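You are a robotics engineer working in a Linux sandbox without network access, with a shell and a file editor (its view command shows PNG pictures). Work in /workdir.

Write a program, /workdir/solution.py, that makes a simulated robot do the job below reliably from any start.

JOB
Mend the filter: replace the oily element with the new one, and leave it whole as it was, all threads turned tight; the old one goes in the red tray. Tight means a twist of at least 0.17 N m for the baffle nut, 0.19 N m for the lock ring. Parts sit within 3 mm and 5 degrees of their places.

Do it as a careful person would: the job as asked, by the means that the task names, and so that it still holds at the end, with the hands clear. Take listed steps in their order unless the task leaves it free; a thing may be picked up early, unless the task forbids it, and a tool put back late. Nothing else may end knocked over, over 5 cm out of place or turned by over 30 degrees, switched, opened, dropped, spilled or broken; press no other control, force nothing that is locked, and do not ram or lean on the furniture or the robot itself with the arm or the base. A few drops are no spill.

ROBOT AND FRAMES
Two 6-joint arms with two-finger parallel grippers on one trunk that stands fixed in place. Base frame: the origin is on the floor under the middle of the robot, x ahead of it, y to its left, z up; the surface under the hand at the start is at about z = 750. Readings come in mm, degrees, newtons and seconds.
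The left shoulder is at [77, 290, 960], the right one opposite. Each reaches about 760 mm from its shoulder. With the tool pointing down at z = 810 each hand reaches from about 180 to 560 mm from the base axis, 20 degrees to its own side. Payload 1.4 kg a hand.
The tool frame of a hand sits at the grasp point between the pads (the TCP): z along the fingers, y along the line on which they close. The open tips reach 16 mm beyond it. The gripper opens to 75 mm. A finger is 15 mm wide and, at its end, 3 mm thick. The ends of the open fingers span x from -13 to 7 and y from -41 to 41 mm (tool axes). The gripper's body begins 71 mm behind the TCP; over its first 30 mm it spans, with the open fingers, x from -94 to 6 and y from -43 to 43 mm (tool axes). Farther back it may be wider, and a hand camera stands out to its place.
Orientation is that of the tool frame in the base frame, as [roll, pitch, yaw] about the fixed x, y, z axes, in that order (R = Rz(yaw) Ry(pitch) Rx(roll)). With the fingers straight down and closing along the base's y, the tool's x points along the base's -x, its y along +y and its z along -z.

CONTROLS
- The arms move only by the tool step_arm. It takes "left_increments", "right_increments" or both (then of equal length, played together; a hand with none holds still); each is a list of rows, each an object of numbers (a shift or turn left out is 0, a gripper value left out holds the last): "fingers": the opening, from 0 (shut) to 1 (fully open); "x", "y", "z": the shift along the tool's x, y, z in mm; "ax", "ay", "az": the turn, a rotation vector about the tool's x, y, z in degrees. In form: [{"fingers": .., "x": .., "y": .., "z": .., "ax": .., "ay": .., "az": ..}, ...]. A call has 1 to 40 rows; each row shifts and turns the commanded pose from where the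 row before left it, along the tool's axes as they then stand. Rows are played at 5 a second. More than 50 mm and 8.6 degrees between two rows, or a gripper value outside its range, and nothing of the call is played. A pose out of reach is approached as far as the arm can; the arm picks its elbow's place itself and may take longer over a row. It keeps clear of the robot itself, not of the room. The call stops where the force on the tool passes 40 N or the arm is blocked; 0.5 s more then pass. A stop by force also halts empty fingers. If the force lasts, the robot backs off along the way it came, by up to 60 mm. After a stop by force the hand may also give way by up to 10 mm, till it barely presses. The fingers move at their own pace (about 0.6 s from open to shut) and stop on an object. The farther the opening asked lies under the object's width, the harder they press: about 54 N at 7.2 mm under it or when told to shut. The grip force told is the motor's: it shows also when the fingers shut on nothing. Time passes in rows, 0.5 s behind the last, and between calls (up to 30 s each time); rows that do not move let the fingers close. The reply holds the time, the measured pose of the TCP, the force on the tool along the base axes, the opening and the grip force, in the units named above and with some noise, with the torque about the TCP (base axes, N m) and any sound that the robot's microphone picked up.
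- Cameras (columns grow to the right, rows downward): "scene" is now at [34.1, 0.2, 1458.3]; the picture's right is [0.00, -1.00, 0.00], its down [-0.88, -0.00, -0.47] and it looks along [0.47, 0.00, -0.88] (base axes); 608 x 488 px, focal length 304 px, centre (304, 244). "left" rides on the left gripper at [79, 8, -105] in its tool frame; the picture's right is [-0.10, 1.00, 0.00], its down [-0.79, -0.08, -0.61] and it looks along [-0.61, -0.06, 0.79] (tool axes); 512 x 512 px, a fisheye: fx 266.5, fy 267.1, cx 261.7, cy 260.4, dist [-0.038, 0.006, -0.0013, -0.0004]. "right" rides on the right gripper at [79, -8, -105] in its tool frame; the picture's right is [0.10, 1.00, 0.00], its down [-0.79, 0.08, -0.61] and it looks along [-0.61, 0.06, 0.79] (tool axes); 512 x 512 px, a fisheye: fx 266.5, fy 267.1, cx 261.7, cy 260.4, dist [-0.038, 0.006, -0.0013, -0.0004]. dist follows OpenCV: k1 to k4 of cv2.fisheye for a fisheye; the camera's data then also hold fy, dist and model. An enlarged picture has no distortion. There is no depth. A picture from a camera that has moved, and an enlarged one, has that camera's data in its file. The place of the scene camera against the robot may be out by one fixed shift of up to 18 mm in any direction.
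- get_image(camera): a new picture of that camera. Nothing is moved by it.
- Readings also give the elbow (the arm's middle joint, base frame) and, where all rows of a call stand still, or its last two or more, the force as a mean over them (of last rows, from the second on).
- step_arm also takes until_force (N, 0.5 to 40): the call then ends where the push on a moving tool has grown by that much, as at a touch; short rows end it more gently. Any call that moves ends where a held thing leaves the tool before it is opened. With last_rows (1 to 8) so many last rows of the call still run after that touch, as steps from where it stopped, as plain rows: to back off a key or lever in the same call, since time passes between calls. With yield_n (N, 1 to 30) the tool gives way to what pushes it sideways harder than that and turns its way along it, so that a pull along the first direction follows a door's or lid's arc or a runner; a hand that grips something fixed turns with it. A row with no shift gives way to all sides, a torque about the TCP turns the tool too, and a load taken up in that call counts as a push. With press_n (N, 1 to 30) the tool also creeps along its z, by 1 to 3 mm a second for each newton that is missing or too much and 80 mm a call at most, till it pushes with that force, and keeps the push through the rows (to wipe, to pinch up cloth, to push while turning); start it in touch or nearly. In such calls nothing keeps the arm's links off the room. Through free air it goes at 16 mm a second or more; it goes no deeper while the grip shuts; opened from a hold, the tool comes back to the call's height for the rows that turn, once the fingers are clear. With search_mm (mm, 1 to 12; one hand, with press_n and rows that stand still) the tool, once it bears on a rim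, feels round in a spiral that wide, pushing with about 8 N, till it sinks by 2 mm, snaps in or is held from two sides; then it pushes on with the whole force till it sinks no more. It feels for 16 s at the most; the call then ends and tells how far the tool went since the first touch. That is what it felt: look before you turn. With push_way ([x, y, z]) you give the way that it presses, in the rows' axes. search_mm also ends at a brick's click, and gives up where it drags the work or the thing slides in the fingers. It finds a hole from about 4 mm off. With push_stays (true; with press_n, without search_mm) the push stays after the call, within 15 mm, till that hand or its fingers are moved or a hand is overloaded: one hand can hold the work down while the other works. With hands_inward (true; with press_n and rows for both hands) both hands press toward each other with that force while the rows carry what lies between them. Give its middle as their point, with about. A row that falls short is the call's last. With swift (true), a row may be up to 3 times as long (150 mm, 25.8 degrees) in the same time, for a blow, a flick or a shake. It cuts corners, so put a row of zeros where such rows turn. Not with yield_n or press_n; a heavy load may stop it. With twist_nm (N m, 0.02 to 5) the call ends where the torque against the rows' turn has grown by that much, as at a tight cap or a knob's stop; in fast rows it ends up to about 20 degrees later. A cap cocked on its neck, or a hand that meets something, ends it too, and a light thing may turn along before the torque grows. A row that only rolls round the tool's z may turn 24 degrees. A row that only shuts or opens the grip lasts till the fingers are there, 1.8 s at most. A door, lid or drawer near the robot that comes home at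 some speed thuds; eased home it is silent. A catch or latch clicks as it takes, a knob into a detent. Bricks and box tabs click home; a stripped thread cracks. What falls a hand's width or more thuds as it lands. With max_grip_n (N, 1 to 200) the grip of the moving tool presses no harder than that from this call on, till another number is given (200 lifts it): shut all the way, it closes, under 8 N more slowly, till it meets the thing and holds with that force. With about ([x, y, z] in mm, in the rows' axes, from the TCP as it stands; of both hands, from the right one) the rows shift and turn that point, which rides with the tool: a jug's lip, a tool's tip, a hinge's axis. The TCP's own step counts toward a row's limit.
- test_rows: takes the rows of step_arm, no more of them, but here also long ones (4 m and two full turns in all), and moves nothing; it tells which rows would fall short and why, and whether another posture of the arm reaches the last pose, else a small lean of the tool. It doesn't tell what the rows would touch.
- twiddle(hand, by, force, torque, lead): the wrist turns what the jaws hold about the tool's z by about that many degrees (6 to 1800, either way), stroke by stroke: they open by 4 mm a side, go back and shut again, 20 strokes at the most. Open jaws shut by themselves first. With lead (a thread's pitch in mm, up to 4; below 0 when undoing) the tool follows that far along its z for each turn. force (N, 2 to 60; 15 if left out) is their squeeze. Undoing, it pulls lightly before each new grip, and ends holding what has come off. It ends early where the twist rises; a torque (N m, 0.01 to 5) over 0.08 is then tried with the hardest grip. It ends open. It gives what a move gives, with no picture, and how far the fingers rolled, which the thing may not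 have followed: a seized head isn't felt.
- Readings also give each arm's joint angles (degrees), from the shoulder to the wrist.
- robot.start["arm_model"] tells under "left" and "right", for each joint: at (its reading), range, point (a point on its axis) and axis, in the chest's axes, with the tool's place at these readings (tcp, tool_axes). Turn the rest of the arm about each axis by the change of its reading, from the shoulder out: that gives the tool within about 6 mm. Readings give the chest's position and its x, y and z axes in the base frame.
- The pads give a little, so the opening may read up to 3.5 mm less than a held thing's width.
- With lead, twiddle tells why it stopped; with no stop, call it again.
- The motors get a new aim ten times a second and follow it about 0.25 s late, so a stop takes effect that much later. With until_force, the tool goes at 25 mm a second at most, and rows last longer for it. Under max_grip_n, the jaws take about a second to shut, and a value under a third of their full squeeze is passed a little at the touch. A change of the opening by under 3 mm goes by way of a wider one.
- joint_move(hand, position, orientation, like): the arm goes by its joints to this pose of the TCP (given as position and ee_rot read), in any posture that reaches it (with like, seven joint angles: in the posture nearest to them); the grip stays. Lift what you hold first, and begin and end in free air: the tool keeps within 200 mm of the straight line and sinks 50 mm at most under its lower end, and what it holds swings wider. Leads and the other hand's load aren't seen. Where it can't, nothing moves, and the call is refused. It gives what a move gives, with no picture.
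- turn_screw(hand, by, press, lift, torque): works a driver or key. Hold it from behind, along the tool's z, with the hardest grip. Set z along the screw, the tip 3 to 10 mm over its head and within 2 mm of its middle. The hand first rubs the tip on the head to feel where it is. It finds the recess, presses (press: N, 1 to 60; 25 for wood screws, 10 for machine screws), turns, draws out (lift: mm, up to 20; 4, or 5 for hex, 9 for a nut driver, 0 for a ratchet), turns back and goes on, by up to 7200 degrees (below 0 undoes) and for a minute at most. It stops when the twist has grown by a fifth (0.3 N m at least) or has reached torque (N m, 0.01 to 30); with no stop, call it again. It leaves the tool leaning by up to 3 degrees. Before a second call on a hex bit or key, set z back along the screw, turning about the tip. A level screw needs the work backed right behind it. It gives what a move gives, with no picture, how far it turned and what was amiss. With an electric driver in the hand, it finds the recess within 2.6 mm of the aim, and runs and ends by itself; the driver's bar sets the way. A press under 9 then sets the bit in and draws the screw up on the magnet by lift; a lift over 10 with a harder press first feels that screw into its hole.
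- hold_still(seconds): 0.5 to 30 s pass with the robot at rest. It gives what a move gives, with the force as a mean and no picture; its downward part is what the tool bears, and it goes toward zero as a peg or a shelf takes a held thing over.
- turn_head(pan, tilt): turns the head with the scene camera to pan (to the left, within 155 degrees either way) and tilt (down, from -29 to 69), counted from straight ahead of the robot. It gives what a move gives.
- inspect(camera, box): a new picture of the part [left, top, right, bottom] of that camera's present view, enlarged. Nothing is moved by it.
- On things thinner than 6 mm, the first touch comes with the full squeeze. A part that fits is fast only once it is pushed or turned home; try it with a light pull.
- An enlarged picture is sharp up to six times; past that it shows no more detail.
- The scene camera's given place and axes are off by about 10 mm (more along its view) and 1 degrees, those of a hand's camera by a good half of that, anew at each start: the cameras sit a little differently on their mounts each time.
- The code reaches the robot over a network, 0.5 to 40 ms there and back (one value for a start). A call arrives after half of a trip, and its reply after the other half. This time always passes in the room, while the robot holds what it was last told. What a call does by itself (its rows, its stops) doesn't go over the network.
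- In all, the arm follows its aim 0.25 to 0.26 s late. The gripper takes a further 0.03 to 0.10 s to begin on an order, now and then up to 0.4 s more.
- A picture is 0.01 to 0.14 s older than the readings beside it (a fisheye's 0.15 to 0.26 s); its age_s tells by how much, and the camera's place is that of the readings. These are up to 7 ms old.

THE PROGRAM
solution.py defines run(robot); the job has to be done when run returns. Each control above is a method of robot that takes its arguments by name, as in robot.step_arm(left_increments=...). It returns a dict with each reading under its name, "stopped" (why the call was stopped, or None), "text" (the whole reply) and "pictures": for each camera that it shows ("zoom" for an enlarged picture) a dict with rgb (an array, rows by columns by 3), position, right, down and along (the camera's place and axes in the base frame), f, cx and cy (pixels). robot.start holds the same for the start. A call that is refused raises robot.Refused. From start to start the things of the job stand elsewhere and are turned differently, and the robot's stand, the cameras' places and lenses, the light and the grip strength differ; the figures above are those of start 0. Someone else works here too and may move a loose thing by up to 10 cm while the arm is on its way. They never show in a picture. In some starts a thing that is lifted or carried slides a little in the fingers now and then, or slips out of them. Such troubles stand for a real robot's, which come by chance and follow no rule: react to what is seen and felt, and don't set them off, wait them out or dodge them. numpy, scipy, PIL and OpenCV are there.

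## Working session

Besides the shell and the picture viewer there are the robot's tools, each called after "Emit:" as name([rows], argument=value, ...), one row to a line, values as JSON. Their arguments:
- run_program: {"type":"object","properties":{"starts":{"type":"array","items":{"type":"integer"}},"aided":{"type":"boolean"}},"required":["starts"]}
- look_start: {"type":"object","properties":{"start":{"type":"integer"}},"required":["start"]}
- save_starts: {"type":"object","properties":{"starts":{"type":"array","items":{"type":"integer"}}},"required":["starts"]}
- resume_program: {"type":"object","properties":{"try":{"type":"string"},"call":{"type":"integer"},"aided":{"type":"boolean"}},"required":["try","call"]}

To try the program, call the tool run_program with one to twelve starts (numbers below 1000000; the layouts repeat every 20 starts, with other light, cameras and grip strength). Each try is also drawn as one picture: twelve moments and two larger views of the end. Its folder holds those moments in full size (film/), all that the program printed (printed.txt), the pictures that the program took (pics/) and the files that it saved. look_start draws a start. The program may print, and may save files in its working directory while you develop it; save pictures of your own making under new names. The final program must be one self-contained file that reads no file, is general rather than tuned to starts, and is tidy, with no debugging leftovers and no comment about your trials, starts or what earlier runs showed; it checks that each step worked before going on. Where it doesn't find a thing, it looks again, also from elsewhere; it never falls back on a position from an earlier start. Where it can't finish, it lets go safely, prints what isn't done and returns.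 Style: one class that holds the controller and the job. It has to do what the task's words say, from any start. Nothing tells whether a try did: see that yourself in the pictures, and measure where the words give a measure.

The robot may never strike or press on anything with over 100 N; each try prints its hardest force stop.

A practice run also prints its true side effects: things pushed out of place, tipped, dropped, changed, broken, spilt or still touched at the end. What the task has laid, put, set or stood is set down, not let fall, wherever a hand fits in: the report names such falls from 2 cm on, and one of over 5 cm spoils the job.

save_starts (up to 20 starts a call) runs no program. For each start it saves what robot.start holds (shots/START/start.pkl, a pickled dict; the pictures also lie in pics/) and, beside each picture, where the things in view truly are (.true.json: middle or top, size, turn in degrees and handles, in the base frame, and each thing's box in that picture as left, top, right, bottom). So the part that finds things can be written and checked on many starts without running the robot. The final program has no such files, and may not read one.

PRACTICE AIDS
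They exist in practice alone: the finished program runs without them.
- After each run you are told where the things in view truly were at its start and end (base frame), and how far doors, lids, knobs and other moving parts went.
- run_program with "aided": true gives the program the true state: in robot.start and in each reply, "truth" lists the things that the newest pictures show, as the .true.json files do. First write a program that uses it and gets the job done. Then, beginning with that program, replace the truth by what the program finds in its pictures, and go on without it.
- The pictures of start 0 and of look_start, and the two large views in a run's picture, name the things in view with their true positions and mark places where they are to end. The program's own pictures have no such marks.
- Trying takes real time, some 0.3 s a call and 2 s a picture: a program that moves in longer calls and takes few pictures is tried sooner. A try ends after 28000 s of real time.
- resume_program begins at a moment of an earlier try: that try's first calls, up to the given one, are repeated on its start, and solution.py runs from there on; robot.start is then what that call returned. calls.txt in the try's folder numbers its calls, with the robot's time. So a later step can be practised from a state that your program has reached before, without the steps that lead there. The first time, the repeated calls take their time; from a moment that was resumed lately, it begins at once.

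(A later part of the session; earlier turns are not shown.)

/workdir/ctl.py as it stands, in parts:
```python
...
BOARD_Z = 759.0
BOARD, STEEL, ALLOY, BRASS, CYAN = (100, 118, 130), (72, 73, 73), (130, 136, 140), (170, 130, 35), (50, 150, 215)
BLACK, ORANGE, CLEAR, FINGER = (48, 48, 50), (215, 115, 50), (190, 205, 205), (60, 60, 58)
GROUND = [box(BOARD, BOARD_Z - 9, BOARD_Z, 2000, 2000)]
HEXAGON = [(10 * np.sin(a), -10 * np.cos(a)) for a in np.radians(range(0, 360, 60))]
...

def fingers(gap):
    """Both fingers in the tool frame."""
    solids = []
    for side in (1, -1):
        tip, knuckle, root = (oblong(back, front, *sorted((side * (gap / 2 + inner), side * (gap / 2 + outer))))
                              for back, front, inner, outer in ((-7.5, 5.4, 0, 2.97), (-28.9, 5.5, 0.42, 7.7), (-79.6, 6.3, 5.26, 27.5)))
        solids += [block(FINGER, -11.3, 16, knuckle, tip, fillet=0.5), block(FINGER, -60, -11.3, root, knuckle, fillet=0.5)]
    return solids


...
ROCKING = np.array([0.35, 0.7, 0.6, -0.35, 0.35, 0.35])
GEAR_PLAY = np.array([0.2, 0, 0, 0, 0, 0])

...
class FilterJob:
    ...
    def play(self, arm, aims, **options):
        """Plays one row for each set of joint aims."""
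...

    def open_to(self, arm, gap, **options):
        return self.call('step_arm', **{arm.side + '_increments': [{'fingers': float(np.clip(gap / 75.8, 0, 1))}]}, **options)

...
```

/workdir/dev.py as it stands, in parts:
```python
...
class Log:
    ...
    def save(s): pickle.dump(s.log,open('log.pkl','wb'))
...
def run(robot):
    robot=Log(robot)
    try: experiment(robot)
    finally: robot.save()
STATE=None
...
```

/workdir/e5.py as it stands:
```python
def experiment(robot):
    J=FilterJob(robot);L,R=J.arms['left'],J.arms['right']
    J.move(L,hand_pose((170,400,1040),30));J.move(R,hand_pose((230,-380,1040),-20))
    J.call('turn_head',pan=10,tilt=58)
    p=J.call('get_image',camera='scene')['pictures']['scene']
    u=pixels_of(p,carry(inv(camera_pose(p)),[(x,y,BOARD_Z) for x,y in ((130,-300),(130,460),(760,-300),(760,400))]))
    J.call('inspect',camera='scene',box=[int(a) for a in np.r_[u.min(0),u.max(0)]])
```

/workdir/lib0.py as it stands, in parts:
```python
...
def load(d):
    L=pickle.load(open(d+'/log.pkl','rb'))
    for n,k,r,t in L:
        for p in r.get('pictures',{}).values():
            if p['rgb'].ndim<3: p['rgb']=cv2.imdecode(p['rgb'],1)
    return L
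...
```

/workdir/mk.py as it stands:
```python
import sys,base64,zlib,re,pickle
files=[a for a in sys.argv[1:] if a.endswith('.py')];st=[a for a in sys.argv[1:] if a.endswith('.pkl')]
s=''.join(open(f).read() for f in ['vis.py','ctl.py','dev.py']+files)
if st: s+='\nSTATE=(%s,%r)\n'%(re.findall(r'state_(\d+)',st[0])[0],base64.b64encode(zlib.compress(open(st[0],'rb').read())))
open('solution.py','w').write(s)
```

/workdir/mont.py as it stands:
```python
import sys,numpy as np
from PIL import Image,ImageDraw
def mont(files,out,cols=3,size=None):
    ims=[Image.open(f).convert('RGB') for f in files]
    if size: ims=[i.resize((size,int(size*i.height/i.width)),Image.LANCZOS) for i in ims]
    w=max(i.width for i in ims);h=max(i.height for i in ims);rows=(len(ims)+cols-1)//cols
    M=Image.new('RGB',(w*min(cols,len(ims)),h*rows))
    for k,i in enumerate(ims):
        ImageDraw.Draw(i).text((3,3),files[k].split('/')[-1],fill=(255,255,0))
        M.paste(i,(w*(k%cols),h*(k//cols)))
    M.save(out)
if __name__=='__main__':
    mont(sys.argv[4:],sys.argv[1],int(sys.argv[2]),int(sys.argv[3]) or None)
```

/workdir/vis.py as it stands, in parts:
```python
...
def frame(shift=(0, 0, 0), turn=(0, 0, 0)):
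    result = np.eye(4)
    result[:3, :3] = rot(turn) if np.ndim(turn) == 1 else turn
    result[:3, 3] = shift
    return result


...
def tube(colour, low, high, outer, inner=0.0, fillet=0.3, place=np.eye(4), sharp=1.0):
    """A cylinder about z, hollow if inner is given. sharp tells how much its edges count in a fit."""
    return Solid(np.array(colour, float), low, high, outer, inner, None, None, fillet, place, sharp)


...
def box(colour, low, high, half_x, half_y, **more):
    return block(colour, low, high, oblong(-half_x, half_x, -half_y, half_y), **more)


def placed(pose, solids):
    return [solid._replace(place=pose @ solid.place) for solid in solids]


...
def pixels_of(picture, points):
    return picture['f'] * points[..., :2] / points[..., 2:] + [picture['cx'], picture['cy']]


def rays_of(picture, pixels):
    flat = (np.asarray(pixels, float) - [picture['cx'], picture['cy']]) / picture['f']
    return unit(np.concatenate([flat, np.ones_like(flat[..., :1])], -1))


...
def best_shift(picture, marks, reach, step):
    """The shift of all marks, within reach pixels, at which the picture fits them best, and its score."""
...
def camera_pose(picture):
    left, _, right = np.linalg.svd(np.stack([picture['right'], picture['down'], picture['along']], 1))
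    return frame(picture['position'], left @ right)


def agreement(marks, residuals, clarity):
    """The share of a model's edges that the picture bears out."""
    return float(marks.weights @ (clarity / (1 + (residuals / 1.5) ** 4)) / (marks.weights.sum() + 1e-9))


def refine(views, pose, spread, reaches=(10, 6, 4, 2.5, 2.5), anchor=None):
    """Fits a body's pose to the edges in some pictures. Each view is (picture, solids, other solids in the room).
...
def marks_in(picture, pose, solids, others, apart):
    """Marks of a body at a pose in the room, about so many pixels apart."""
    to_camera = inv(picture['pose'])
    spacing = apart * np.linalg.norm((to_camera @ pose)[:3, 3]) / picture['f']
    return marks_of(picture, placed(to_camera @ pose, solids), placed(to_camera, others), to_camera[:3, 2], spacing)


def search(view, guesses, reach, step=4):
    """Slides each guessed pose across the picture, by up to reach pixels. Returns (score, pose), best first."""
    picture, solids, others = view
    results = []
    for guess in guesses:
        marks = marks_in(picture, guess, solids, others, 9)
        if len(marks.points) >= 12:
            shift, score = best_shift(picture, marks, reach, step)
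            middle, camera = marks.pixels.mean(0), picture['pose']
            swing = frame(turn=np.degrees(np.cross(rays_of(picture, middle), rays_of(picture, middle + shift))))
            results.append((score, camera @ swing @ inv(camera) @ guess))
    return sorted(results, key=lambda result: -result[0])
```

Emit:
run_program(starts=[42,43,45,46,49,51,53,54,55,59], aided=true)

```text
start 42: the program crashed; ended at 0 s after 0 calls; force stops 0; side effects: none; picture: runs/013_start42/film.png
truly, at the start (base frame, mm): filter head middle [310.0, 142.0, 812.0], turned -42.0 degrees; new element middle [209.0, 258.0, 772.0], turned 43.0 degrees; baffle middle [310.0, 142.0, 849.0], turned -42.0 degrees; filter bowl middle [310.0, 142.0, 843.0], turned -42.0 degrees; bowl guard middle [310.0, 142.0, 838.0], turned -42.0 degrees; baffle nut middle [310.0, 142.0, 859.0], turned -42.0 degrees; lock ring middle [310.0, 142.0, 813.0], turned -42.0 degrees; red tray top [448.0, -56.0, 763.0], turned -45.0 degrees; scrap tray middle [448.0, -56.0, 771.0], turned -45.0 degrees; filter kit board middle [329.0, 135.0, 757.0], turned -45.0 degrees; air filter leaflet middle [509.0, 410.0, 883.0], turned -45.0 degrees
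truly, at the end (base frame, mm): filter head middle [310.0, 142.0, 812.0], turned -42.0 degrees; new element middle [209.0, 258.0, 772.0], turned 43.0 degrees; baffle middle [310.0, 142.0, 849.0], turned -42.0 degrees; filter bowl middle [310.0, 142.0, 843.0], turned -42.0 degrees; bowl guard middle [310.0, 142.0, 838.0], turned -42.0 degrees; baffle nut middle [310.0, 142.0, 859.0], turned -42.0 degrees; lock ring middle [310.0, 142.0, 813.0], turned -42.0 degrees; red tray top [448.0, -56.0, 763.0], turned -45.0 degrees; scrap tray middle [448.0, -56.0, 771.0], turned -45.0 degrees; filter kit board middle [329.0, 135.0, 757.0], turned -45.0 degrees; air filter leaflet middle [509.0, 410.0, 883.0], turned -45.0 degrees
Traceback (most recent call last):
  File "solution.py", line 577, in run
    try: experiment(robot)
         ~~~~~~~~~~^^^^^^^
  File "solution.py", line 587, in experiment
    J.move(L,hand_pose((170,400,1040),30));J.move(R,hand_pose((230,-380,1040),-20))
    ~~~~~~^^^^^^^^^^^^^^^^^^^^^^^^^^^^^^^^
  File "solution.py", line 470, in move
    return self.follow(arm, [between(start, pose, (i + 1) / count) for i in range(count)], **options)
           ~~~~~~~~~~~^^^^^^^^^^^^^^^^^^^^^^^^^^^^^^^^^^^^^^^^^^^^^^^^^^^^^^^^^^^^^^^^^^^^^^^^^^^^^^^
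  File "solution.py", line 459, in follow
    raise Trouble(f'the {arm.side} hand cannot reach {pose[:3, 3].round()}')
<run_path>.Trouble: the left hand cannot reach [ 199.  367. 1026.]

start 43: the program crashed; ended at 0 s after 0 calls; force stops 0; side effects: none; picture: runs/013_start43/film.png
truly, at the start (base frame, mm): filter head middle [434.0, 57.0, 812.0], turned -56.0 degrees; new element middle [355.0, 233.0, 772.0], turned -86.0 degrees; baffle middle [434.0, 57.0, 849.0], turned -56.0 degrees; filter bowl middle [434.0, 57.0, 843.0], turned -56.0 degrees; bowl guard middle [434.0, 57.0, 838.0], turned -56.0 degrees; baffle nut middle [434.0, 57.0, 859.0], turned -56.0 degrees; lock ring middle [434.0, 57.0, 813.0], turned -56.0 degrees; red tray top [544.0, -79.0, 763.0], turned -45.0 degrees; filter kit board middle [425.0, 112.0, 757.0], turned -45.0 degrees; scrap tray middle [544.0, -79.0, 771.0], turned -45.0 degrees; air filter leaflet middle [617.0, 370.0, 883.0], turned -45.0 degrees
truly, at the end (base frame, mm): filter head middle [434.0, 57.0, 812.0], turned -56.0 degrees; new element middle [355.0, 233.0, 772.0], turned -86.0 degrees; baffle middle [434.0, 57.0, 849.0], turned -56.0 degrees; filter bowl middle [434.0, 57.0, 843.0], turned -56.0 degrees; bowl guard middle [434.0, 57.0, 838.0], turned -56.0 degrees; baffle nut middle [434.0, 57.0, 859.0], turned -56.0 degrees; lock ring middle [434.0, 57.0, 813.0], turned -56.0 degrees; red tray top [544.0, -79.0, 763.0], turned -45.0 degrees; filter kit board middle [425.0, 112.0, 757.0], turned -45.0 degrees; scrap tray middle [544.0, -79.0, 771.0], turned -45.0 degrees; air filter leaflet middle [617.0, 370.0, 883.0], turned -45.0 degrees
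Traceback (most recent call last):
  File "solution.py", line 577, in run
    try: experiment(robot)
         ~~~~~~~~~~^^^^^^^
  File "solution.py", line 587, in experiment
    J.move(L,hand_pose((170,400,1040),30));J.move(R,hand_pose((230,-380,1040),-20))
    ~~~~~~^^^^^^^^^^^^^^^^^^^^^^^^^^^^^^^^
  File "solution.py", line 470, in move
    return self.follow(arm, [between(start, pose, (i + 1) / count) for i in range(count)], **options)
           ~~~~~~~~~~~^^^^^^^^^^^^^^^^^^^^^^^^^^^^^^^^^^^^^^^^^^^^^^^^^^^^^^^^^^^^^^^^^^^^^^^^^^^^^^^
  File "solution.py", line 459, in follow
    raise Trouble(f'the {arm.side} hand cannot reach {pose[:3, 3].round()}')
<run_path>.Trouble: the left hand cannot reach [ 212.  317. 1024.]

start 45: the program crashed; ended at 0 s after 0 calls; force stops 0; side effects: none; picture: runs/013_start45/film.png
truly, at the start (base frame, mm): filter head middle [353.0, 146.0, 812.0], turned -54.0 degrees; new element middle [265.0, 288.0, 772.0], turned 54.0 degrees; baffle middle [353.0, 146.0, 849.0], turned -54.0 degrees; filter bowl middle [353.0, 146.0, 843.0], turned -54.0 degrees; bowl guard middle [353.0, 146.0, 838.0], turned -54.0 degrees; baffle nut middle [353.0, 146.0, 859.0], turned -54.0 degrees; lock ring middle [353.0, 146.0, 813.0], turned -54.0 degrees; red tray top [522.0, -96.0, 763.0], turned -43.0 degrees; filter kit board middle [397.0, 92.0, 757.0], turned -43.0 degrees; air filter leaflet middle [580.0, 339.0, 883.0], turned -45.0 degrees; scrap tray middle [522.0, -96.0, 771.0], turned -43.0 degrees
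truly, at the end (base frame, mm): filter head middle [353.0, 146.0, 812.0], turned -54.0 degrees; new element middle [265.0, 288.0, 772.0], turned 54.0 degrees; baffle middle [353.0, 146.0, 849.0], turned -54.0 degrees; filter bowl middle [353.0, 146.0, 843.0], turned -54.0 degrees; bowl guard middle [353.0, 146.0, 838.0], turned -54.0 degrees; baffle nut middle [353.0, 146.0, 859.0], turned -54.0 degrees; lock ring middle [353.0, 146.0, 813.0], turned -54.0 degrees; red tray top [522.0, -96.0, 763.0], turned -43.0 degrees; filter kit board middle [397.0, 92.0, 757.0], turned -43.0 degrees; air filter leaflet middle [580.0, 339.0, 883.0], turned -45.0 degrees; scrap tray middle [522.0, -96.0, 771.0], turned -43.0 degrees
Traceback (most recent call last):
  File "solution.py", line 577, in run
    try: experiment(robot)
         ~~~~~~~~~~^^^^^^^
  File "solution.py", line 587, in experiment
    J.move(L,hand_pose((170,400,1040),30));J.move(R,hand_pose((230,-380,1040),-20))
    ~~~~~~^^^^^^^^^^^^^^^^^^^^^^^^^^^^^^^^
  File "solution.py", line 470, in move
    return self.follow(arm, [between(start, pose, (i + 1) / count) for i in range(count)], **options)
           ~~~~~~~~~~~^^^^^^^^^^^^^^^^^^^^^^^^^^^^^^^^^^^^^^^^^^^^^^^^^^^^^^^^^^^^^^^^^^^^^^^^^^^^^^^
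  File "solution.py", line 459, in follow
    raise Trouble(f'the {arm.side} hand cannot reach {pose[:3, 3].round()}')
<run_path>.Trouble: the left hand cannot reach [ 202.  364. 1027.]

start 46: the program crashed; ended at 0 s after 0 calls; force stops 0; side effects: none; picture: runs/013_start46/film.png
truly, at the start (base frame, mm): filter head middle [445.0, 95.0, 812.0], turned -13.0 degrees; new element middle [395.0, 264.0, 772.0], turned -36.0 degrees; baffle middle [445.0, 95.0, 849.0], turned -13.0 degrees; filter bowl middle [445.0, 95.0, 843.0], turned -13.0 degrees; bowl guard middle [445.0, 95.0, 838.0], turned -13.0 degrees; baffle nut middle [445.0, 95.0, 859.0], turned -13.0 degrees; lock ring middle [445.0, 95.0, 813.0], turned -13.0 degrees; red tray top [545.0, -49.0, 763.0], turned -45.0 degrees; filter kit board middle [424.0, 141.0, 757.0], turned -45.0 degrees; scrap tray middle [545.0, -49.0, 771.0], turned -45.0 degrees; air filter leaflet middle [565.0, 400.0, 883.0], turned -44.0 degrees
truly, at the end (base frame, mm): filter head middle [445.0, 95.0, 812.0], turned -13.0 degrees; new element middle [395.0, 264.0, 772.0], turned -36.0 degrees; baffle middle [445.0, 95.0, 849.0], turned -13.0 degrees; filter bowl middle [445.0, 95.0, 843.0], turned -13.0 degrees; bowl guard middle [445.0, 95.0, 838.0], turned -13.0 degrees; baffle nut middle [445.0, 95.0, 859.0], turned -13.0 degrees; lock ring middle [445.0, 95.0, 813.0], turned -13.0 degrees; red tray top [545.0, -49.0, 763.0], turned -45.0 degrees; filter kit board middle [424.0, 141.0, 757.0], turned -45.0 degrees; scrap tray middle [545.0, -49.0, 771.0], turned -45.0 degrees; air filter leaflet middle [565.0, 400.0, 883.0], turned -44.0 degrees
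Traceback (most recent call last):
  File "solution.py", line 577, in run
    try: experiment(robot)
         ~~~~~~~~~~^^^^^^^
  File "solution.py", line 587, in experiment
    J.move(L,hand_pose((170,400,1040),30));J.move(R,hand_pose((230,-380,1040),-20))
    ~~~~~~^^^^^^^^^^^^^^^^^^^^^^^^^^^^^^^^
  File "solution.py", line 470, in move
    return self.follow(arm, [between(start, pose, (i + 1) / count) for i in range(count)], **options)
           ~~~~~~~~~~~^^^^^^^^^^^^^^^^^^^^^^^^^^^^^^^^^^^^^^^^^^^^^^^^^^^^^^^^^^^^^^^^^^^^^^^^^^^^^^^
  File "solution.py", line 459, in follow
    raise Trouble(f'the {arm.side} hand cannot reach {pose[:3, 3].round()}')
<run_path>.Trouble: the left hand cannot reach [ 212.  316. 1022.]

start 49: the program crashed; ended at 0 s after 0 calls; force stops 0; side effects: none; picture: runs/013_start49/film.png
truly, at the start (base frame, mm): filter head middle [488.0, 50.0, 812.0], turned 2.0 degrees; new element middle [420.0, 181.0, 772.0], turned 89.0 degrees; filter bowl middle [488.0, 50.0, 843.0], turned 2.0 degrees; bowl guard middle [488.0, 50.0, 838.0], turned 2.0 degrees; baffle nut middle [488.0, 50.0, 859.0], turned 2.0 degrees; lock ring middle [488.0, 50.0, 813.0], turned 2.0 degrees; red tray top [630.0, -161.0, 763.0], turned -45.0 degrees; right staking pin middle [137.0, 640.0, 796.0], slid to -0.0 (shut 0.0, open 6.0); filter kit board middle [510.0, 30.0, 757.0], turned -45.0 degrees; batch press trigger middle [64.0, 662.0, 785.0], slid to -0.0 (shut 0.0, open 3.0); batch press air lever middle [400.0, 711.0, 794.0], turned to 0.0 degrees (shut 90.0, open 0.0); scrap tray middle [630.0, -161.0, 771.0], turned -45.0 degrees; left staking pin middle [43.0, 735.0, 796.0], slid to -0.0 (shut 0.0, open 6.0)
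truly, at the end (base frame, mm): filter head middle [488.0, 50.0, 812.0], turned 2.0 degrees; new element middle [420.0, 181.0, 772.0], turned 89.0 degrees; filter bowl middle [488.0, 50.0, 843.0], turned 2.0 degrees; bowl guard middle [488.0, 50.0, 838.0], turned 2.0 degrees; baffle nut middle [488.0, 50.0, 859.0], turned 2.0 degrees; lock ring middle [488.0, 50.0, 813.0], turned 2.0 degrees; red tray top [630.0, -161.0, 763.0], turned -45.0 degrees; right staking pin middle [137.0, 640.0, 796.0], slid to -0.0 (shut 0.0, open 6.0); filter kit board middle [510.0, 30.0, 757.0], turned -45.0 degrees; batch press trigger middle [64.0, 662.0, 785.0], slid to -0.0 (shut 0.0, open 3.0); batch press air lever middle [400.0, 711.0, 794.0], turned to 0.0 degrees (shut 90.0, open 0.0); scrap tray middle [630.0, -161.0, 771.0], turned -45.0 degrees; left staking pin middle [43.0, 735.0, 796.0], slid to -0.0 (shut 0.0, open 6.0)
truly, parts that move: right staking pin slides from 0 (shut) to 6 (open) mm: -0 at the start, -0 to -0 on the way, -0 at the end; batch press trigger slides from 0 (shut) to 3 (open) mm: -0 at the start, -0 to -0 on the way, -0 at the end; batch press air lever turns from 90 (shut) to 0 (open) degrees: 0 at the start, 0 to 0 on the way, 0 at the end; left staking pin slides from 0 (shut) to 6 (open) mm: -0 at the start, -0 to -0 on the way, -0 at the end
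Traceback (most recent call last):
  File "solution.py", line 577, in run
    try: experiment(robot)
         ~~~~~~~~~~^^^^^^^
  File "solution.py", line 587, in experiment
    J.move(L,hand_pose((170,400,1040),30));J.move(R,hand_pose((230,-380,1040),-20))
    ~~~~~~^^^^^^^^^^^^^^^^^^^^^^^^^^^^^^^^
  File "solution.py", line 470, in move
    return self.follow(arm, [between(start, pose, (i + 1) / count) for i in range(count)], **options)
           ~~~~~~~~~~~^^^^^^^^^^^^^^^^^^^^^^^^^^^^^^^^^^^^^^^^^^^^^^^^^^^^^^^^^^^^^^^^^^^^^^^^^^^^^^^
  File "solution.py", line 459, in follow
    raise Trouble(f'the {arm.side} hand cannot reach {pose[:3, 3].round()}')
<run_path>.Trouble: the left hand cannot reach [ 204.  427. 1032.]

start 51: the program crashed; ended at 0 s after 0 calls; force stops 0; side effects: none; picture: runs/013_start51/film.png
truly, at the start (base frame, mm): filter head middle [372.0, 254.0, 812.0], turned -21.0 degrees; new element middle [202.0, 387.0, 772.0], turned 72.0 degrees; baffle middle [372.0, 254.0, 849.0], turned -21.0 degrees; filter bowl middle [372.0, 254.0, 843.0], turned -21.0 degrees; bowl guard middle [372.0, 254.0, 838.0], turned -21.0 degrees; baffle nut middle [372.0, 254.0, 859.0], turned -21.0 degrees; lock ring middle [372.0, 254.0, 813.0], turned -21.0 degrees; red tray top [483.0, 5.0, 763.0], turned -43.0 degrees; filter kit board middle [357.0, 193.0, 757.0], turned -43.0 degrees; scrap tray middle [483.0, 5.0, 771.0], turned -43.0 degrees; air filter leaflet middle [544.0, 445.0, 883.0], turned -45.0 degrees
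truly, at the end (base frame, mm): filter head middle [372.0, 254.0, 812.0], turned -21.0 degrees; new element middle [202.0, 387.0, 772.0], turned 72.0 degrees; baffle middle [372.0, 254.0, 849.0], turned -21.0 degrees; filter bowl middle [372.0, 254.0, 843.0], turned -21.0 degrees; bowl guard middle [372.0, 254.0, 838.0], turned -21.0 degrees; baffle nut middle [372.0, 254.0, 859.0], turned -21.0 degrees; lock ring middle [372.0, 254.0, 813.0], turned -21.0 degrees; red tray top [483.0, 5.0, 763.0], turned -43.0 degrees; filter kit board middle [357.0, 193.0, 757.0], turned -43.0 degrees; scrap tray middle [483.0, 5.0, 771.0], turned -43.0 degrees; air filter leaflet middle [544.0, 445.0, 883.0], turned -45.0 degrees
Traceback (most recent call last):
  File "solution.py", line 577, in run
    try: experiment(robot)
         ~~~~~~~~~~^^^^^^^
  File "solution.py", line 587, in experiment
    J.move(L,hand_pose((170,400,1040),30));J.move(R,hand_pose((230,-380,1040),-20))
    ~~~~~~^^^^^^^^^^^^^^^^^^^^^^^^^^^^^^^^
  File "solution.py", line 470, in move
    return self.follow(arm, [between(start, pose, (i + 1) / count) for i in range(count)], **options)
           ~~~~~~~~~~~^^^^^^^^^^^^^^^^^^^^^^^^^^^^^^^^^^^^^^^^^^^^^^^^^^^^^^^^^^^^^^^^^^^^^^^^^^^^^^^
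  File "solution.py", line 459, in follow
    raise Trouble(f'the {arm.side} hand cannot reach {pose[:3, 3].round()}')
<run_path>.Trouble: the left hand cannot reach [ 190.  390. 1032.]

start 53: the program crashed; ended at 0 s after 0 calls; force stops 0; side effects: none; picture: runs/013_start53/film.png
truly, at the start (base frame, mm): filter head middle [458.0, -122.0, 812.0], turned -50.0 degrees; new element middle [506.0, 45.0, 772.0], turned 13.0 degrees; filter bowl middle [458.0, -122.0, 843.0], turned -50.0 degrees; bowl guard middle [458.0, -122.0, 838.0], turned -50.0 degrees; lock ring middle [458.0, -122.0, 813.0], turned -50.0 degrees; red tray top [584.0, -256.0, 763.0], turned -47.0 degrees; filter kit board middle [470.0, -61.0, 757.0], turned -47.0 degrees; scrap tray middle [584.0, -256.0, 771.0], turned -47.0 degrees; air filter leaflet middle [580.0, 268.0, 883.0], turned -45.0 degrees
truly, at the end (base frame, mm): filter head middle [458.0, -122.0, 812.0], turned -50.0 degrees; new element middle [506.0, 45.0, 772.0], turned 13.0 degrees; filter bowl middle [458.0, -122.0, 843.0], turned -50.0 degrees; bowl guard middle [458.0, -122.0, 838.0], turned -50.0 degrees; lock ring middle [458.0, -122.0, 813.0], turned -50.0 degrees; red tray top [584.0, -256.0, 763.0], turned -47.0 degrees; filter kit board middle [470.0, -61.0, 757.0], turned -47.0 degrees; scrap tray middle [584.0, -256.0, 771.0], turned -47.0 degrees; air filter leaflet middle [580.0, 268.0, 883.0], turned -45.0 degrees
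Traceback (most recent call last):
  File "solution.py", line 577, in run
    try: experiment(robot)
         ~~~~~~~~~~^^^^^^^
  File "solution.py", line 587, in experiment
    J.move(L,hand_pose((170,400,1040),30));J.move(R,hand_pose((230,-380,1040),-20))
    ~~~~~~^^^^^^^^^^^^^^^^^^^^^^^^^^^^^^^^
  File "solution.py", line 470, in move
    return self.follow(arm, [between(start, pose, (i + 1) / count) for i in range(count)], **options)
           ~~~~~~~~~~~^^^^^^^^^^^^^^^^^^^^^^^^^^^^^^^^^^^^^^^^^^^^^^^^^^^^^^^^^^^^^^^^^^^^^^^^^^^^^^^
  File "solution.py", line 459, in follow
    raise Trouble(f'the {arm.side} hand cannot reach {pose[:3, 3].round()}')
<run_path>.Trouble: the left hand cannot reach [ 209.  259. 1022.]

start 54: the program crashed; ended at 0 s after 0 calls; force stops 0; side effects: none; picture: runs/013_start54/film.png
truly, at the start (base frame, mm): filter head middle [399.0, 91.0, 812.0], turned -35.0 degrees; new element middle [496.0, 143.0, 772.0], turned 130.0 degrees; baffle middle [399.0, 91.0, 849.0], turned -35.0 degrees; filter bowl middle [399.0, 91.0, 843.0], turned -35.0 degrees; bowl guard middle [399.0, 91.0, 838.0], turned -35.0 degrees; baffle nut middle [399.0, 91.0, 859.0], turned -35.0 degrees; lock ring middle [399.0, 91.0, 813.0], turned -35.0 degrees; red tray top [607.0, -109.0, 763.0], turned -44.0 degrees; filter kit board middle [484.0, 80.0, 757.0], turned -44.0 degrees; scrap tray middle [607.0, -109.0, 771.0], turned -44.0 degrees; air filter leaflet middle [650.0, 339.0, 883.0], turned -45.0 degrees
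truly, at the end (base frame, mm): filter head middle [399.0, 91.0, 812.0], turned -35.0 degrees; new element middle [496.0, 143.0, 772.0], turned 130.0 degrees; baffle middle [399.0, 91.0, 849.0], turned -35.0 degrees; filter bowl middle [399.0, 91.0, 843.0], turned -35.0 degrees; bowl guard middle [399.0, 91.0, 838.0], turned -35.0 degrees; baffle nut middle [399.0, 91.0, 859.0], turned -35.0 degrees; lock ring middle [399.0, 91.0, 813.0], turned -35.0 degrees; red tray top [607.0, -109.0, 763.0], turned -44.0 degrees; filter kit board middle [484.0, 80.0, 757.0], turned -44.0 degrees; scrap tray middle [607.0, -109.0, 771.0], turned -44.0 degrees; air filter leaflet middle [650.0, 339.0, 883.0], turned -45.0 degrees
Traceback (most recent call last):
  File "solution.py", line 577, in run
    try: experiment(robot)
         ~~~~~~~~~~^^^^^^^
  File "solution.py", line 587, in experiment
    J.move(L,hand_pose((170,400,1040),30));J.move(R,hand_pose((230,-380,1040),-20))
    ~~~~~~^^^^^^^^^^^^^^^^^^^^^^^^^^^^^^^^
  File "solution.py", line 470, in move
    return self.follow(arm, [between(start, pose, (i + 1) / count) for i in range(count)], **options)
           ~~~~~~~~~~~^^^^^^^^^^^^^^^^^^^^^^^^^^^^^^^^^^^^^^^^^^^^^^^^^^^^^^^^^^^^^^^^^^^^^^^^^^^^^^^
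  File "solution.py", line 459, in follow
    raise Trouble(f'the {arm.side} hand cannot reach {pose[:3, 3].round()}')
<run_path>.Trouble: the left hand cannot reach [ 212.  319. 1022.]

start 55: the program crashed; ended at 0 s after 0 calls; force stops 0; side effects: none; picture: runs/013_start55/film.png
truly, at the start (base frame, mm): filter head middle [443.0, 98.0, 812.0], turned -99.0 degrees; new element middle [572.0, 162.0, 772.0], turned 44.0 degrees; filter bowl middle [443.0, 98.0, 843.0], turned -99.0 degrees; bowl guard middle [443.0, 98.0, 838.0], turned -99.0 degrees; baffle nut middle [443.0, 98.0, 859.0], turned -99.0 degrees; lock ring middle [443.0, 98.0, 813.0], turned -99.0 degrees; red tray top [577.0, -96.0, 763.0], turned -46.0 degrees; filter kit board middle [461.0, 97.0, 757.0], turned -46.0 degrees; scrap tray middle [577.0, -96.0, 771.0], turned -46.0 degrees; air filter leaflet middle [650.0, 339.0, 883.0], turned -45.0 degrees
truly, at the end (base frame, mm): filter head middle [443.0, 98.0, 812.0], turned -99.0 degrees; new element middle [572.0, 162.0, 772.0], turned 44.0 degrees; filter bowl middle [443.0, 98.0, 843.0], turned -99.0 degrees; bowl guard middle [443.0, 98.0, 838.0], turned -99.0 degrees; baffle nut middle [443.0, 98.0, 859.0], turned -99.0 degrees; lock ring middle [443.0, 98.0, 813.0], turned -99.0 degrees; red tray top [577.0, -96.0, 763.0], turned -46.0 degrees; filter kit board middle [461.0, 97.0, 757.0], turned -46.0 degrees; scrap tray middle [577.0, -96.0, 771.0], turned -46.0 degrees; air filter leaflet middle [650.0, 339.0, 883.0], turned -45.0 degrees
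Traceback (most recent call last):
  File "solution.py", line 577, in run
    try: experiment(robot)
         ~~~~~~~~~~^^^^^^^
  File "solution.py", line 587, in experiment
    J.move(L,hand_pose((170,400,1040),30));J.move(R,hand_pose((230,-380,1040),-20))
    ~~~~~~^^^^^^^^^^^^^^^^^^^^^^^^^^^^^^^^
  File "solution.py", line 470, in move
    return self.follow(arm, [between(start, pose, (i + 1) / count) for i in range(count)], **options)
           ~~~~~~~~~~~^^^^^^^^^^^^^^^^^^^^^^^^^^^^^^^^^^^^^^^^^^^^^^^^^^^^^^^^^^^^^^^^^^^^^^^^^^^^^^^
  File "solution.py", line 459, in follow
    raise Trouble(f'the {arm.side} hand cannot reach {pose[:3, 3].round()}')
<run_path>.Trouble: the left hand cannot reach [ 231.  333. 1029.]

start 59: the program crashed; ended at 0 s after 0 calls; force stops 0; side effects: none; picture: runs/013_start59/film.png
truly, at the start (base frame, mm): filter head middle [435.0, 264.0, 812.0], turned -61.0 degrees; new element middle [324.0, 152.0, 772.0], turned -107.0 degrees; baffle middle [435.0, 264.0, 849.0], turned -61.0 degrees; filter bowl middle [435.0, 264.0, 843.0], turned -61.0 degrees; bowl guard middle [435.0, 264.0, 838.0], turned -61.0 degrees; baffle nut middle [435.0, 264.0, 859.0], turned -61.0 degrees; lock ring middle [435.0, 264.0, 813.0], turned -61.0 degrees; red tray top [548.0, -10.0, 763.0], turned -46.0 degrees; filter kit board middle [430.0, 182.0, 757.0], turned -46.0 degrees; scrap tray middle [548.0, -10.0, 771.0], turned -46.0 degrees; air filter leaflet middle [615.0, 445.0, 883.0], turned -45.0 degrees
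truly, at the end (base frame, mm): filter head middle [435.0, 264.0, 812.0], turned -61.0 degrees; new element middle [324.0, 152.0, 772.0], turned -107.0 degrees; baffle middle [435.0, 264.0, 849.0], turned -61.0 degrees; filter bowl middle [435.0, 264.0, 843.0], turned -61.0 degrees; bowl guard middle [435.0, 264.0, 838.0], turned -61.0 degrees; baffle nut middle [435.0, 264.0, 859.0], turned -61.0 degrees; lock ring middle [435.0, 264.0, 813.0], turned -61.0 degrees; red tray top [548.0, -10.0, 763.0], turned -46.0 degrees; filter kit board middle [430.0, 182.0, 757.0], turned -46.0 degrees; scrap tray middle [548.0, -10.0, 771.0], turned -46.0 degrees; air filter leaflet middle [615.0, 445.0, 883.0], turned -45.0 degrees
Traceback (most recent call last):
  File "solution.py", line 577, in run
    try: experiment(robot)
         ~~~~~~~~~~^^^^^^^
  File "solution.py", line 587, in experiment
    J.move(L,hand_pose((170,400,1040),30));J.move(R,hand_pose((230,-380,1040),-20))
    ~~~~~~^^^^^^^^^^^^^^^^^^^^^^^^^^^^^^^^
  File "solution.py", line 470, in move
    return self.follow(arm, [between(start, pose, (i + 1) / count) for i in range(count)], **options)
           ~~~~~~~~~~~^^^^^^^^^^^^^^^^^^^^^^^^^^^^^^^^^^^^^^^^^^^^^^^^^^^^^^^^^^^^^^^^^^^^^^^^^^^^^^^
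  File "solution.py", line 459, in follow
    raise Trouble(f'the {arm.side} hand cannot reach {pose[:3, 3].round()}')
<run_path>.Trouble: the left hand cannot reach [ 244.  318. 1030.]
```

```bash
cd /workdir
python3 - <<'E'
s=open('ctl.py').read()
s=s.replace('''    def open_to(''','''    def rest(self, arm):
        """Swings an arm, which is clear of the work, out to its own side."""
        goal = REST * [1 if arm.side == 'left' else -1, 1, 1, 1, 1, 1]
        count = int(abs(goal - arm.aim).max() / 4) + 2
        self.play(arm, list(np.linspace(arm.aim, goal, count)[1:]))

    def open_to(''')
s=s.replace("GEAR_PLAY = np","REST = np.array([-25.0, 5, 90, 80, 90, 0])\nGEAR_PLAY = np")
open('ctl.py','w').write(s)
s=open('dev.py').read()
s=s.replace("    finally: robot.save()","    except Exception as e:\n        import traceback;print('EXC',repr(e),[(f.name,f.lineno) for f in traceback.extract_tb(e.__traceback__)][-5:])\n    finally: robot.save()")
open('dev.py','w').write(s)
E
sed -i 's/J.move(L,hand_pose((170,400,1040),30));J.move(R,hand_pose((230,-380,1040),-20))/J.rest(L);J.rest(R)/' e5.py; python3 mk.py e5.py
cat > an16.py <<'E'
exec(open('off.py').read())
class Rb:
    start=pickle.load(open('shots/13/start.pkl','rb'))
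    def step_arm(**k):
        rows=np.array([list(r.values()) for v in k.values() for r in v]);print(len(rows),np.linalg.norm(rows[:,:3],axis=1).max(),np.linalg.norm(rows[:,3:],axis=1).max());return dict(stopped=None)
J=FilterJob(Rb)
for A in J.arms.values(): J.rest(A);print(A.command[:3],A.limits.T)
E
python3 an16.py
```

```text
18 24.996199711156095 1.5329709716755893
[[  -0.9    -0.42    0.08  304.06]
 [  -0.42    0.91    0.04  413.87]
 [  -0.09    0.     -1.   1018.29]] [[-148.  -88.    2.  -88.    2. -118.]
 [ 173.  118.  175.   88.  178.  118.]]
4 18.3046442194324 6.41404708432983
[[  -0.9    -0.42    0.08  304.02]
 [  -0.42    0.91    0.04 -186.13]
 [  -0.09   -0.     -1.   1018.34]] [[-148.  -88.    2.  -88.    2. -118.]
 [ 173.  118.  175.   88.  178.  118.]]
```

Emit:
run_program(starts=[51], aided=true)

```text
start 51: the program ran to its end; ended at 6 s after 5 calls; force stops 0; side effects: none; picture: runs/014_start51/film.png
truly, at the start (base frame, mm): filter head middle [372.0, 254.0, 812.0], turned -21.0 degrees; new element middle [202.0, 387.0, 772.0], turned 72.0 degrees; baffle middle [372.0, 254.0, 849.0], turned -21.0 degrees; filter bowl middle [372.0, 254.0, 843.0], turned -21.0 degrees; bowl guard middle [372.0, 254.0, 838.0], turned -21.0 degrees; baffle nut middle [372.0, 254.0, 859.0], turned -21.0 degrees; lock ring middle [372.0, 254.0, 813.0], turned -21.0 degrees; red tray top [483.0, 5.0, 763.0], turned -43.0 degrees; filter kit board middle [357.0, 193.0, 757.0], turned -43.0 degrees; scrap tray middle [483.0, 5.0, 771.0], turned -43.0 degrees; air filter leaflet middle [544.0, 445.0, 883.0], turned -45.0 degrees
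truly, at the end (base frame, mm): filter head middle [372.0, 254.0, 812.0], turned -21.0 degrees; new element middle [202.0, 387.0, 772.0], turned 72.0 degrees; baffle middle [372.0, 254.0, 849.0], turned -21.0 degrees; filter bowl middle [372.0, 254.0, 843.0], turned -21.0 degrees; bowl guard middle [372.0, 254.0, 838.0], turned -21.0 degrees; baffle nut middle [372.0, 254.0, 859.0], turned -21.0 degrees; lock ring middle [372.0, 254.0, 813.0], turned -21.0 degrees; red tray top [483.0, 5.0, 763.0], turned -43.0 degrees; air filter leaflet middle [544.0, 445.0, 883.0], turned -45.0 degrees; filter kit board middle [357.0, 193.0, 757.0], turned -43.0 degrees; scrap tray middle [483.0, 5.0, 771.0], turned -43.0 degrees; piping chart middle [664.0, 607.0, 867.0], turned -45.0 degrees
```

```bash
cd /workdir && python3 - <<'E'
s=open('ctl.py').read()
s=s.replace("""        goal = REST * [1 if arm.side == 'left' else -1, 1, 1, 1, 1, 1]
        count = int(abs(goal - arm.aim).max() / 4) + 2
        self.play(arm, list(np.linspace(arm.aim, goal, count)[1:]))""","""        count = int(abs(REST - arm.aim).max() / 4) + 2
        self.play(arm, list(np.linspace(arm.aim, REST, count)[1:]))""").replace("[-25.0, 5, 90, 80, 90, 0]","[-25.0, -2, 97, 80, 90, 0]")
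open('ctl.py','w').write(s)
E
python3 an16.py | grep -v '^ *\[ 173' ; python3 mk.py e5.py; python3 mont.py v/a.png 2 0 runs/014_start51/pics/00[1-9]_*.png
```

```text
18 25.066910459807367 1.5329709716755893
[[  -0.9    -0.42    0.08  274.87]
 [  -0.42    0.91    0.04  400.26]
 [  -0.09    0.     -1.   1019.19]] [[-148.  -88.    2.  -88.    2. -118.]
9 17.678800864312038 2.8792360097775935
[[  -0.9     0.42    0.08  274.81]
 [   0.42    0.91   -0.04 -400.21]
 [  -0.09    0.     -1.   1019.18]] [[-148.  -88.    2.  -88.    2. -118.]
```

View /workdir/v/a.png

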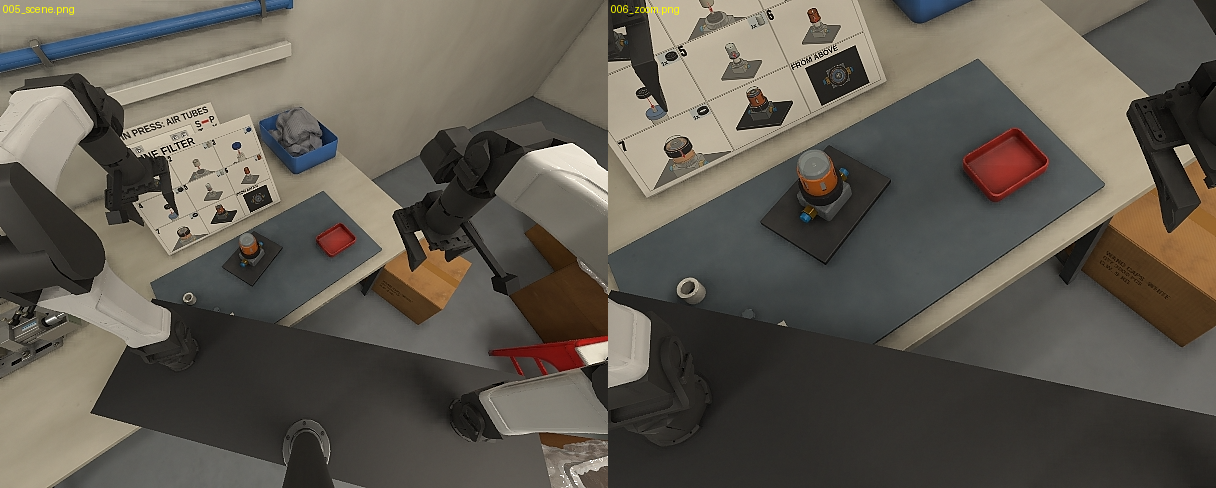

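```bash
cd /workdir && python3 - <<'E'
s=open('vis.py').read()
a=s.index('def search(')
s=s[:a]+'''def search(view, guesses, reach, level=True):
    """Slides each guessed pose by up to reach mm, on its level or else across the view. Returns (score, pose), best first."""
    picture, solids, others = view
    eye, axes, results = picture['pose'][:3, 3], picture['pose'][:3, :3], []
    for guess in guesses:
        marks = marks_in(picture, guess, solids, others, 7)
        if len(marks.points) >= 12:
            middle = marks.points.mean(0)
            span = int(reach * picture['f'] / middle[2]) + 2
            shift, score = best_shift(picture, marks, span, int(np.clip(span / 14, 2, 4)))
            before, after = axes @ middle, axes @ rays_of(picture, pixels_of(picture, middle) + shift)
            after *= before[2] / after[2] if level else np.linalg.norm(before)
            results.append((score * min(1, len(marks.points) / 20), frame(after - before) @ guess))
    return sorted(results, key=lambda result: -result[0])


def match(view, guesses, reach, spread, level=True, tries=3):
    """The pose near some guesses that fits a picture best, and its agreement."""
    fits = [refine([view], pose, spread) for _, pose in search(view, guesses, reach, level)[:tries]]
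    return max(fits, key=lambda fit: fit[1], default=(guesses[0], 0.0))


def scan(view, low, high, attitudes, count=4):
    """The likeliest poses, well apart, of a body that rests somewhere on the board between two corners."""
    cells = [np.arange(a + 35, b + 35, 70) for a, b in zip(low[:2], high[:2])]
    guesses = [frame((x, y, BOARD_Z)) @ attitude for x in cells[0] for y in cells[1] for attitude in attitudes]
    found = []
    for _, pose in search(view, guesses, 42):
        if all(np.linalg.norm(pose[:3, 3] - other[:3, 3]) > 25 for other in found):
            found.append(pose)
    return found[:count]
'''
s=s.replace("eye, axes, results = picture['pose'][:3, 3], picture['pose'][:3, :3], []","axes, results = picture['pose'][:3, :3], []")
open('vis.py','w').write(s)
s=open('ctl.py').read()
a=s.index('TOP = [');b=s.index('def fingers(')
s=s[:a]+'''CORE = [tube(ALLOY, 39.6, 53.6, 26), tube(RUBBER, 53.6, 59.9, 17.7, fillet=1), tube(RUBBER, 59.9, 66.5, 8.2, fillet=0.8, sharp=0.5),
        tube(STUD, 66.5, 106.7, 2.95, fillet=1, sharp=0.3)]
RING = [tube(BLACK, 0, 20, 29.5, 23.6, fillet=0.8, sharp=0.5)]
BOWL = [tube(ORANGE, 3, 47, 23.55, 21.5, fillet=0.1, sharp=1.5), tube(CLEAR, 0, 56.6, 20.9, sharp=0.3)]
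NUT = [tube(BLACK, 0, 3.8, 7), tube(RUBBER, 3.8, 11.7, 12.3, 3.9)]
TRAY = [box(RED, 0, 4, 51, 38.5, sharp=0)]
for side in (1, -1):
    TRAY += [box(RED, 0, 25, 52, 1.8, place=frame((0, 40.5 * side, 0)), fillet=1), box(RED, 0, 25, 1.8, 39.5, place=frame((53 * side, 0, 0)), fillet=1)]
TOP = placed(frame((0, 0, 44)), RING) + placed(frame((0, 0, 54)), BOWL)


'''+s[b:]
s=s.replace("GROUND = [","RUBBER, STUD, RED = (62, 62, 64), (150, 150, 145), (175, 50, 50)\nWHITE, BROWN, BLUE = (235, 235, 225), (92, 70, 44), (65, 95, 170)\nGROUND = [")
open('ctl.py','w').write(s)
E
cat > an17.py <<'E'
exec(open('off.py').read())
import time,json
def test(p,T,tag):
    p=dict(p,pose=camera_pose(p));out=[tag]
    for name,S,att in (('filter head',TOP,[np.eye(4)]),('scrap tray',TRAY,[frame(turn=(0,0,a)) for a in range(0,180,20)]),('new element',[tube(WHITE,0,26,13.9,9.4)],[np.eye(4)])):
        t=time.time();C=scan((p,S,GROUND),(150,-330),(700,440),att)
        Q=[refine([(p,S,GROUND)],c,(8,8,.5,.3,.3,8),(4,2.5,2.5))[1] for c in C]
        out.append((name[:4],[(int(np.hypot(*(c[:2,3]-T[name]['centre'][:2]))),round(q,2)) for c,q in zip(C,Q)],round(time.time()-t,1)))
    print(*out)
for run in sorted(glob.glob('runs/*')):
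    try: L=load(run)
    except Exception: continue
    for n,k,r,t in L:
        if n=='inspect' and k['camera']=='scene' and k['box'][2]-k['box'][0]>200: test(r['pictures']['zoom'],{t['name']:t for t in L[0][2]['truth']+r['truth']},run)
E
python3 an17.py
```

```text
runs/014_start51 ('filt', [(22, 0.91), (556, 0.41), (185, 0.38), (260, 0.29)], 0.5) ('scra', [(24, 0.81), (308, 0.41), (262, 0.64), (240, 0.41)], 5.3) ('new ', [(20, 1.0), (238, 0.56), (517, 0.62), (338, 0.72)], 0.2)
```

```bash
cd /workdir && python3 - <<'E'
import pickle,glob,re,collections
c=collections.Counter()
for f in sorted(glob.glob('runs/*/log.pkl')):
    for n,k,r,t in pickle.load(open(f,'rb')):
        for l in r.get('text','').split('\n'):
            if not l.startswith(('left_','right_','chest','head pan','clock')) and 'allow a turn' not in l and n=='step_arm': c[re.sub(r'-?[\d.]+','#',l)[:220]]+=1
        if n=='step_arm' and 'reach' in r['text']: keys=list(r)
print(c,keys)
E
```

```text
Counter({'right hand out of reach, approached as far as the arm can: row # (row #: joint # at its end (# is at the shoulder); short by # mm and # degrees)': 23, 'left hand out of reach, approached as far as the arm can: row # (row #: joint # at its end (# is at the shoulder); short by # mm and # degrees)': 5}) ['stopped', 'text', 'clock', 'left_position', 'left_ee_rot', 'left_contact_force', 'left_wrist_torque', 'left_finger_gap', 'left_gripper_force', 'left_joint angles', 'left_elbow', 'right_position', 'right_ee_rot', 'right_contact_force', 'right_wrist_torque', 'right_finger_gap', 'right_gripper_force', 'right_joint angles', 'right_elbow', 'right hand out of reach, approached as far as the arm can', "right joints allow a turn about the tool's z of", 'chest position', 'chest axes', 'head pan, tilt', 'truth',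 'pictures']
```

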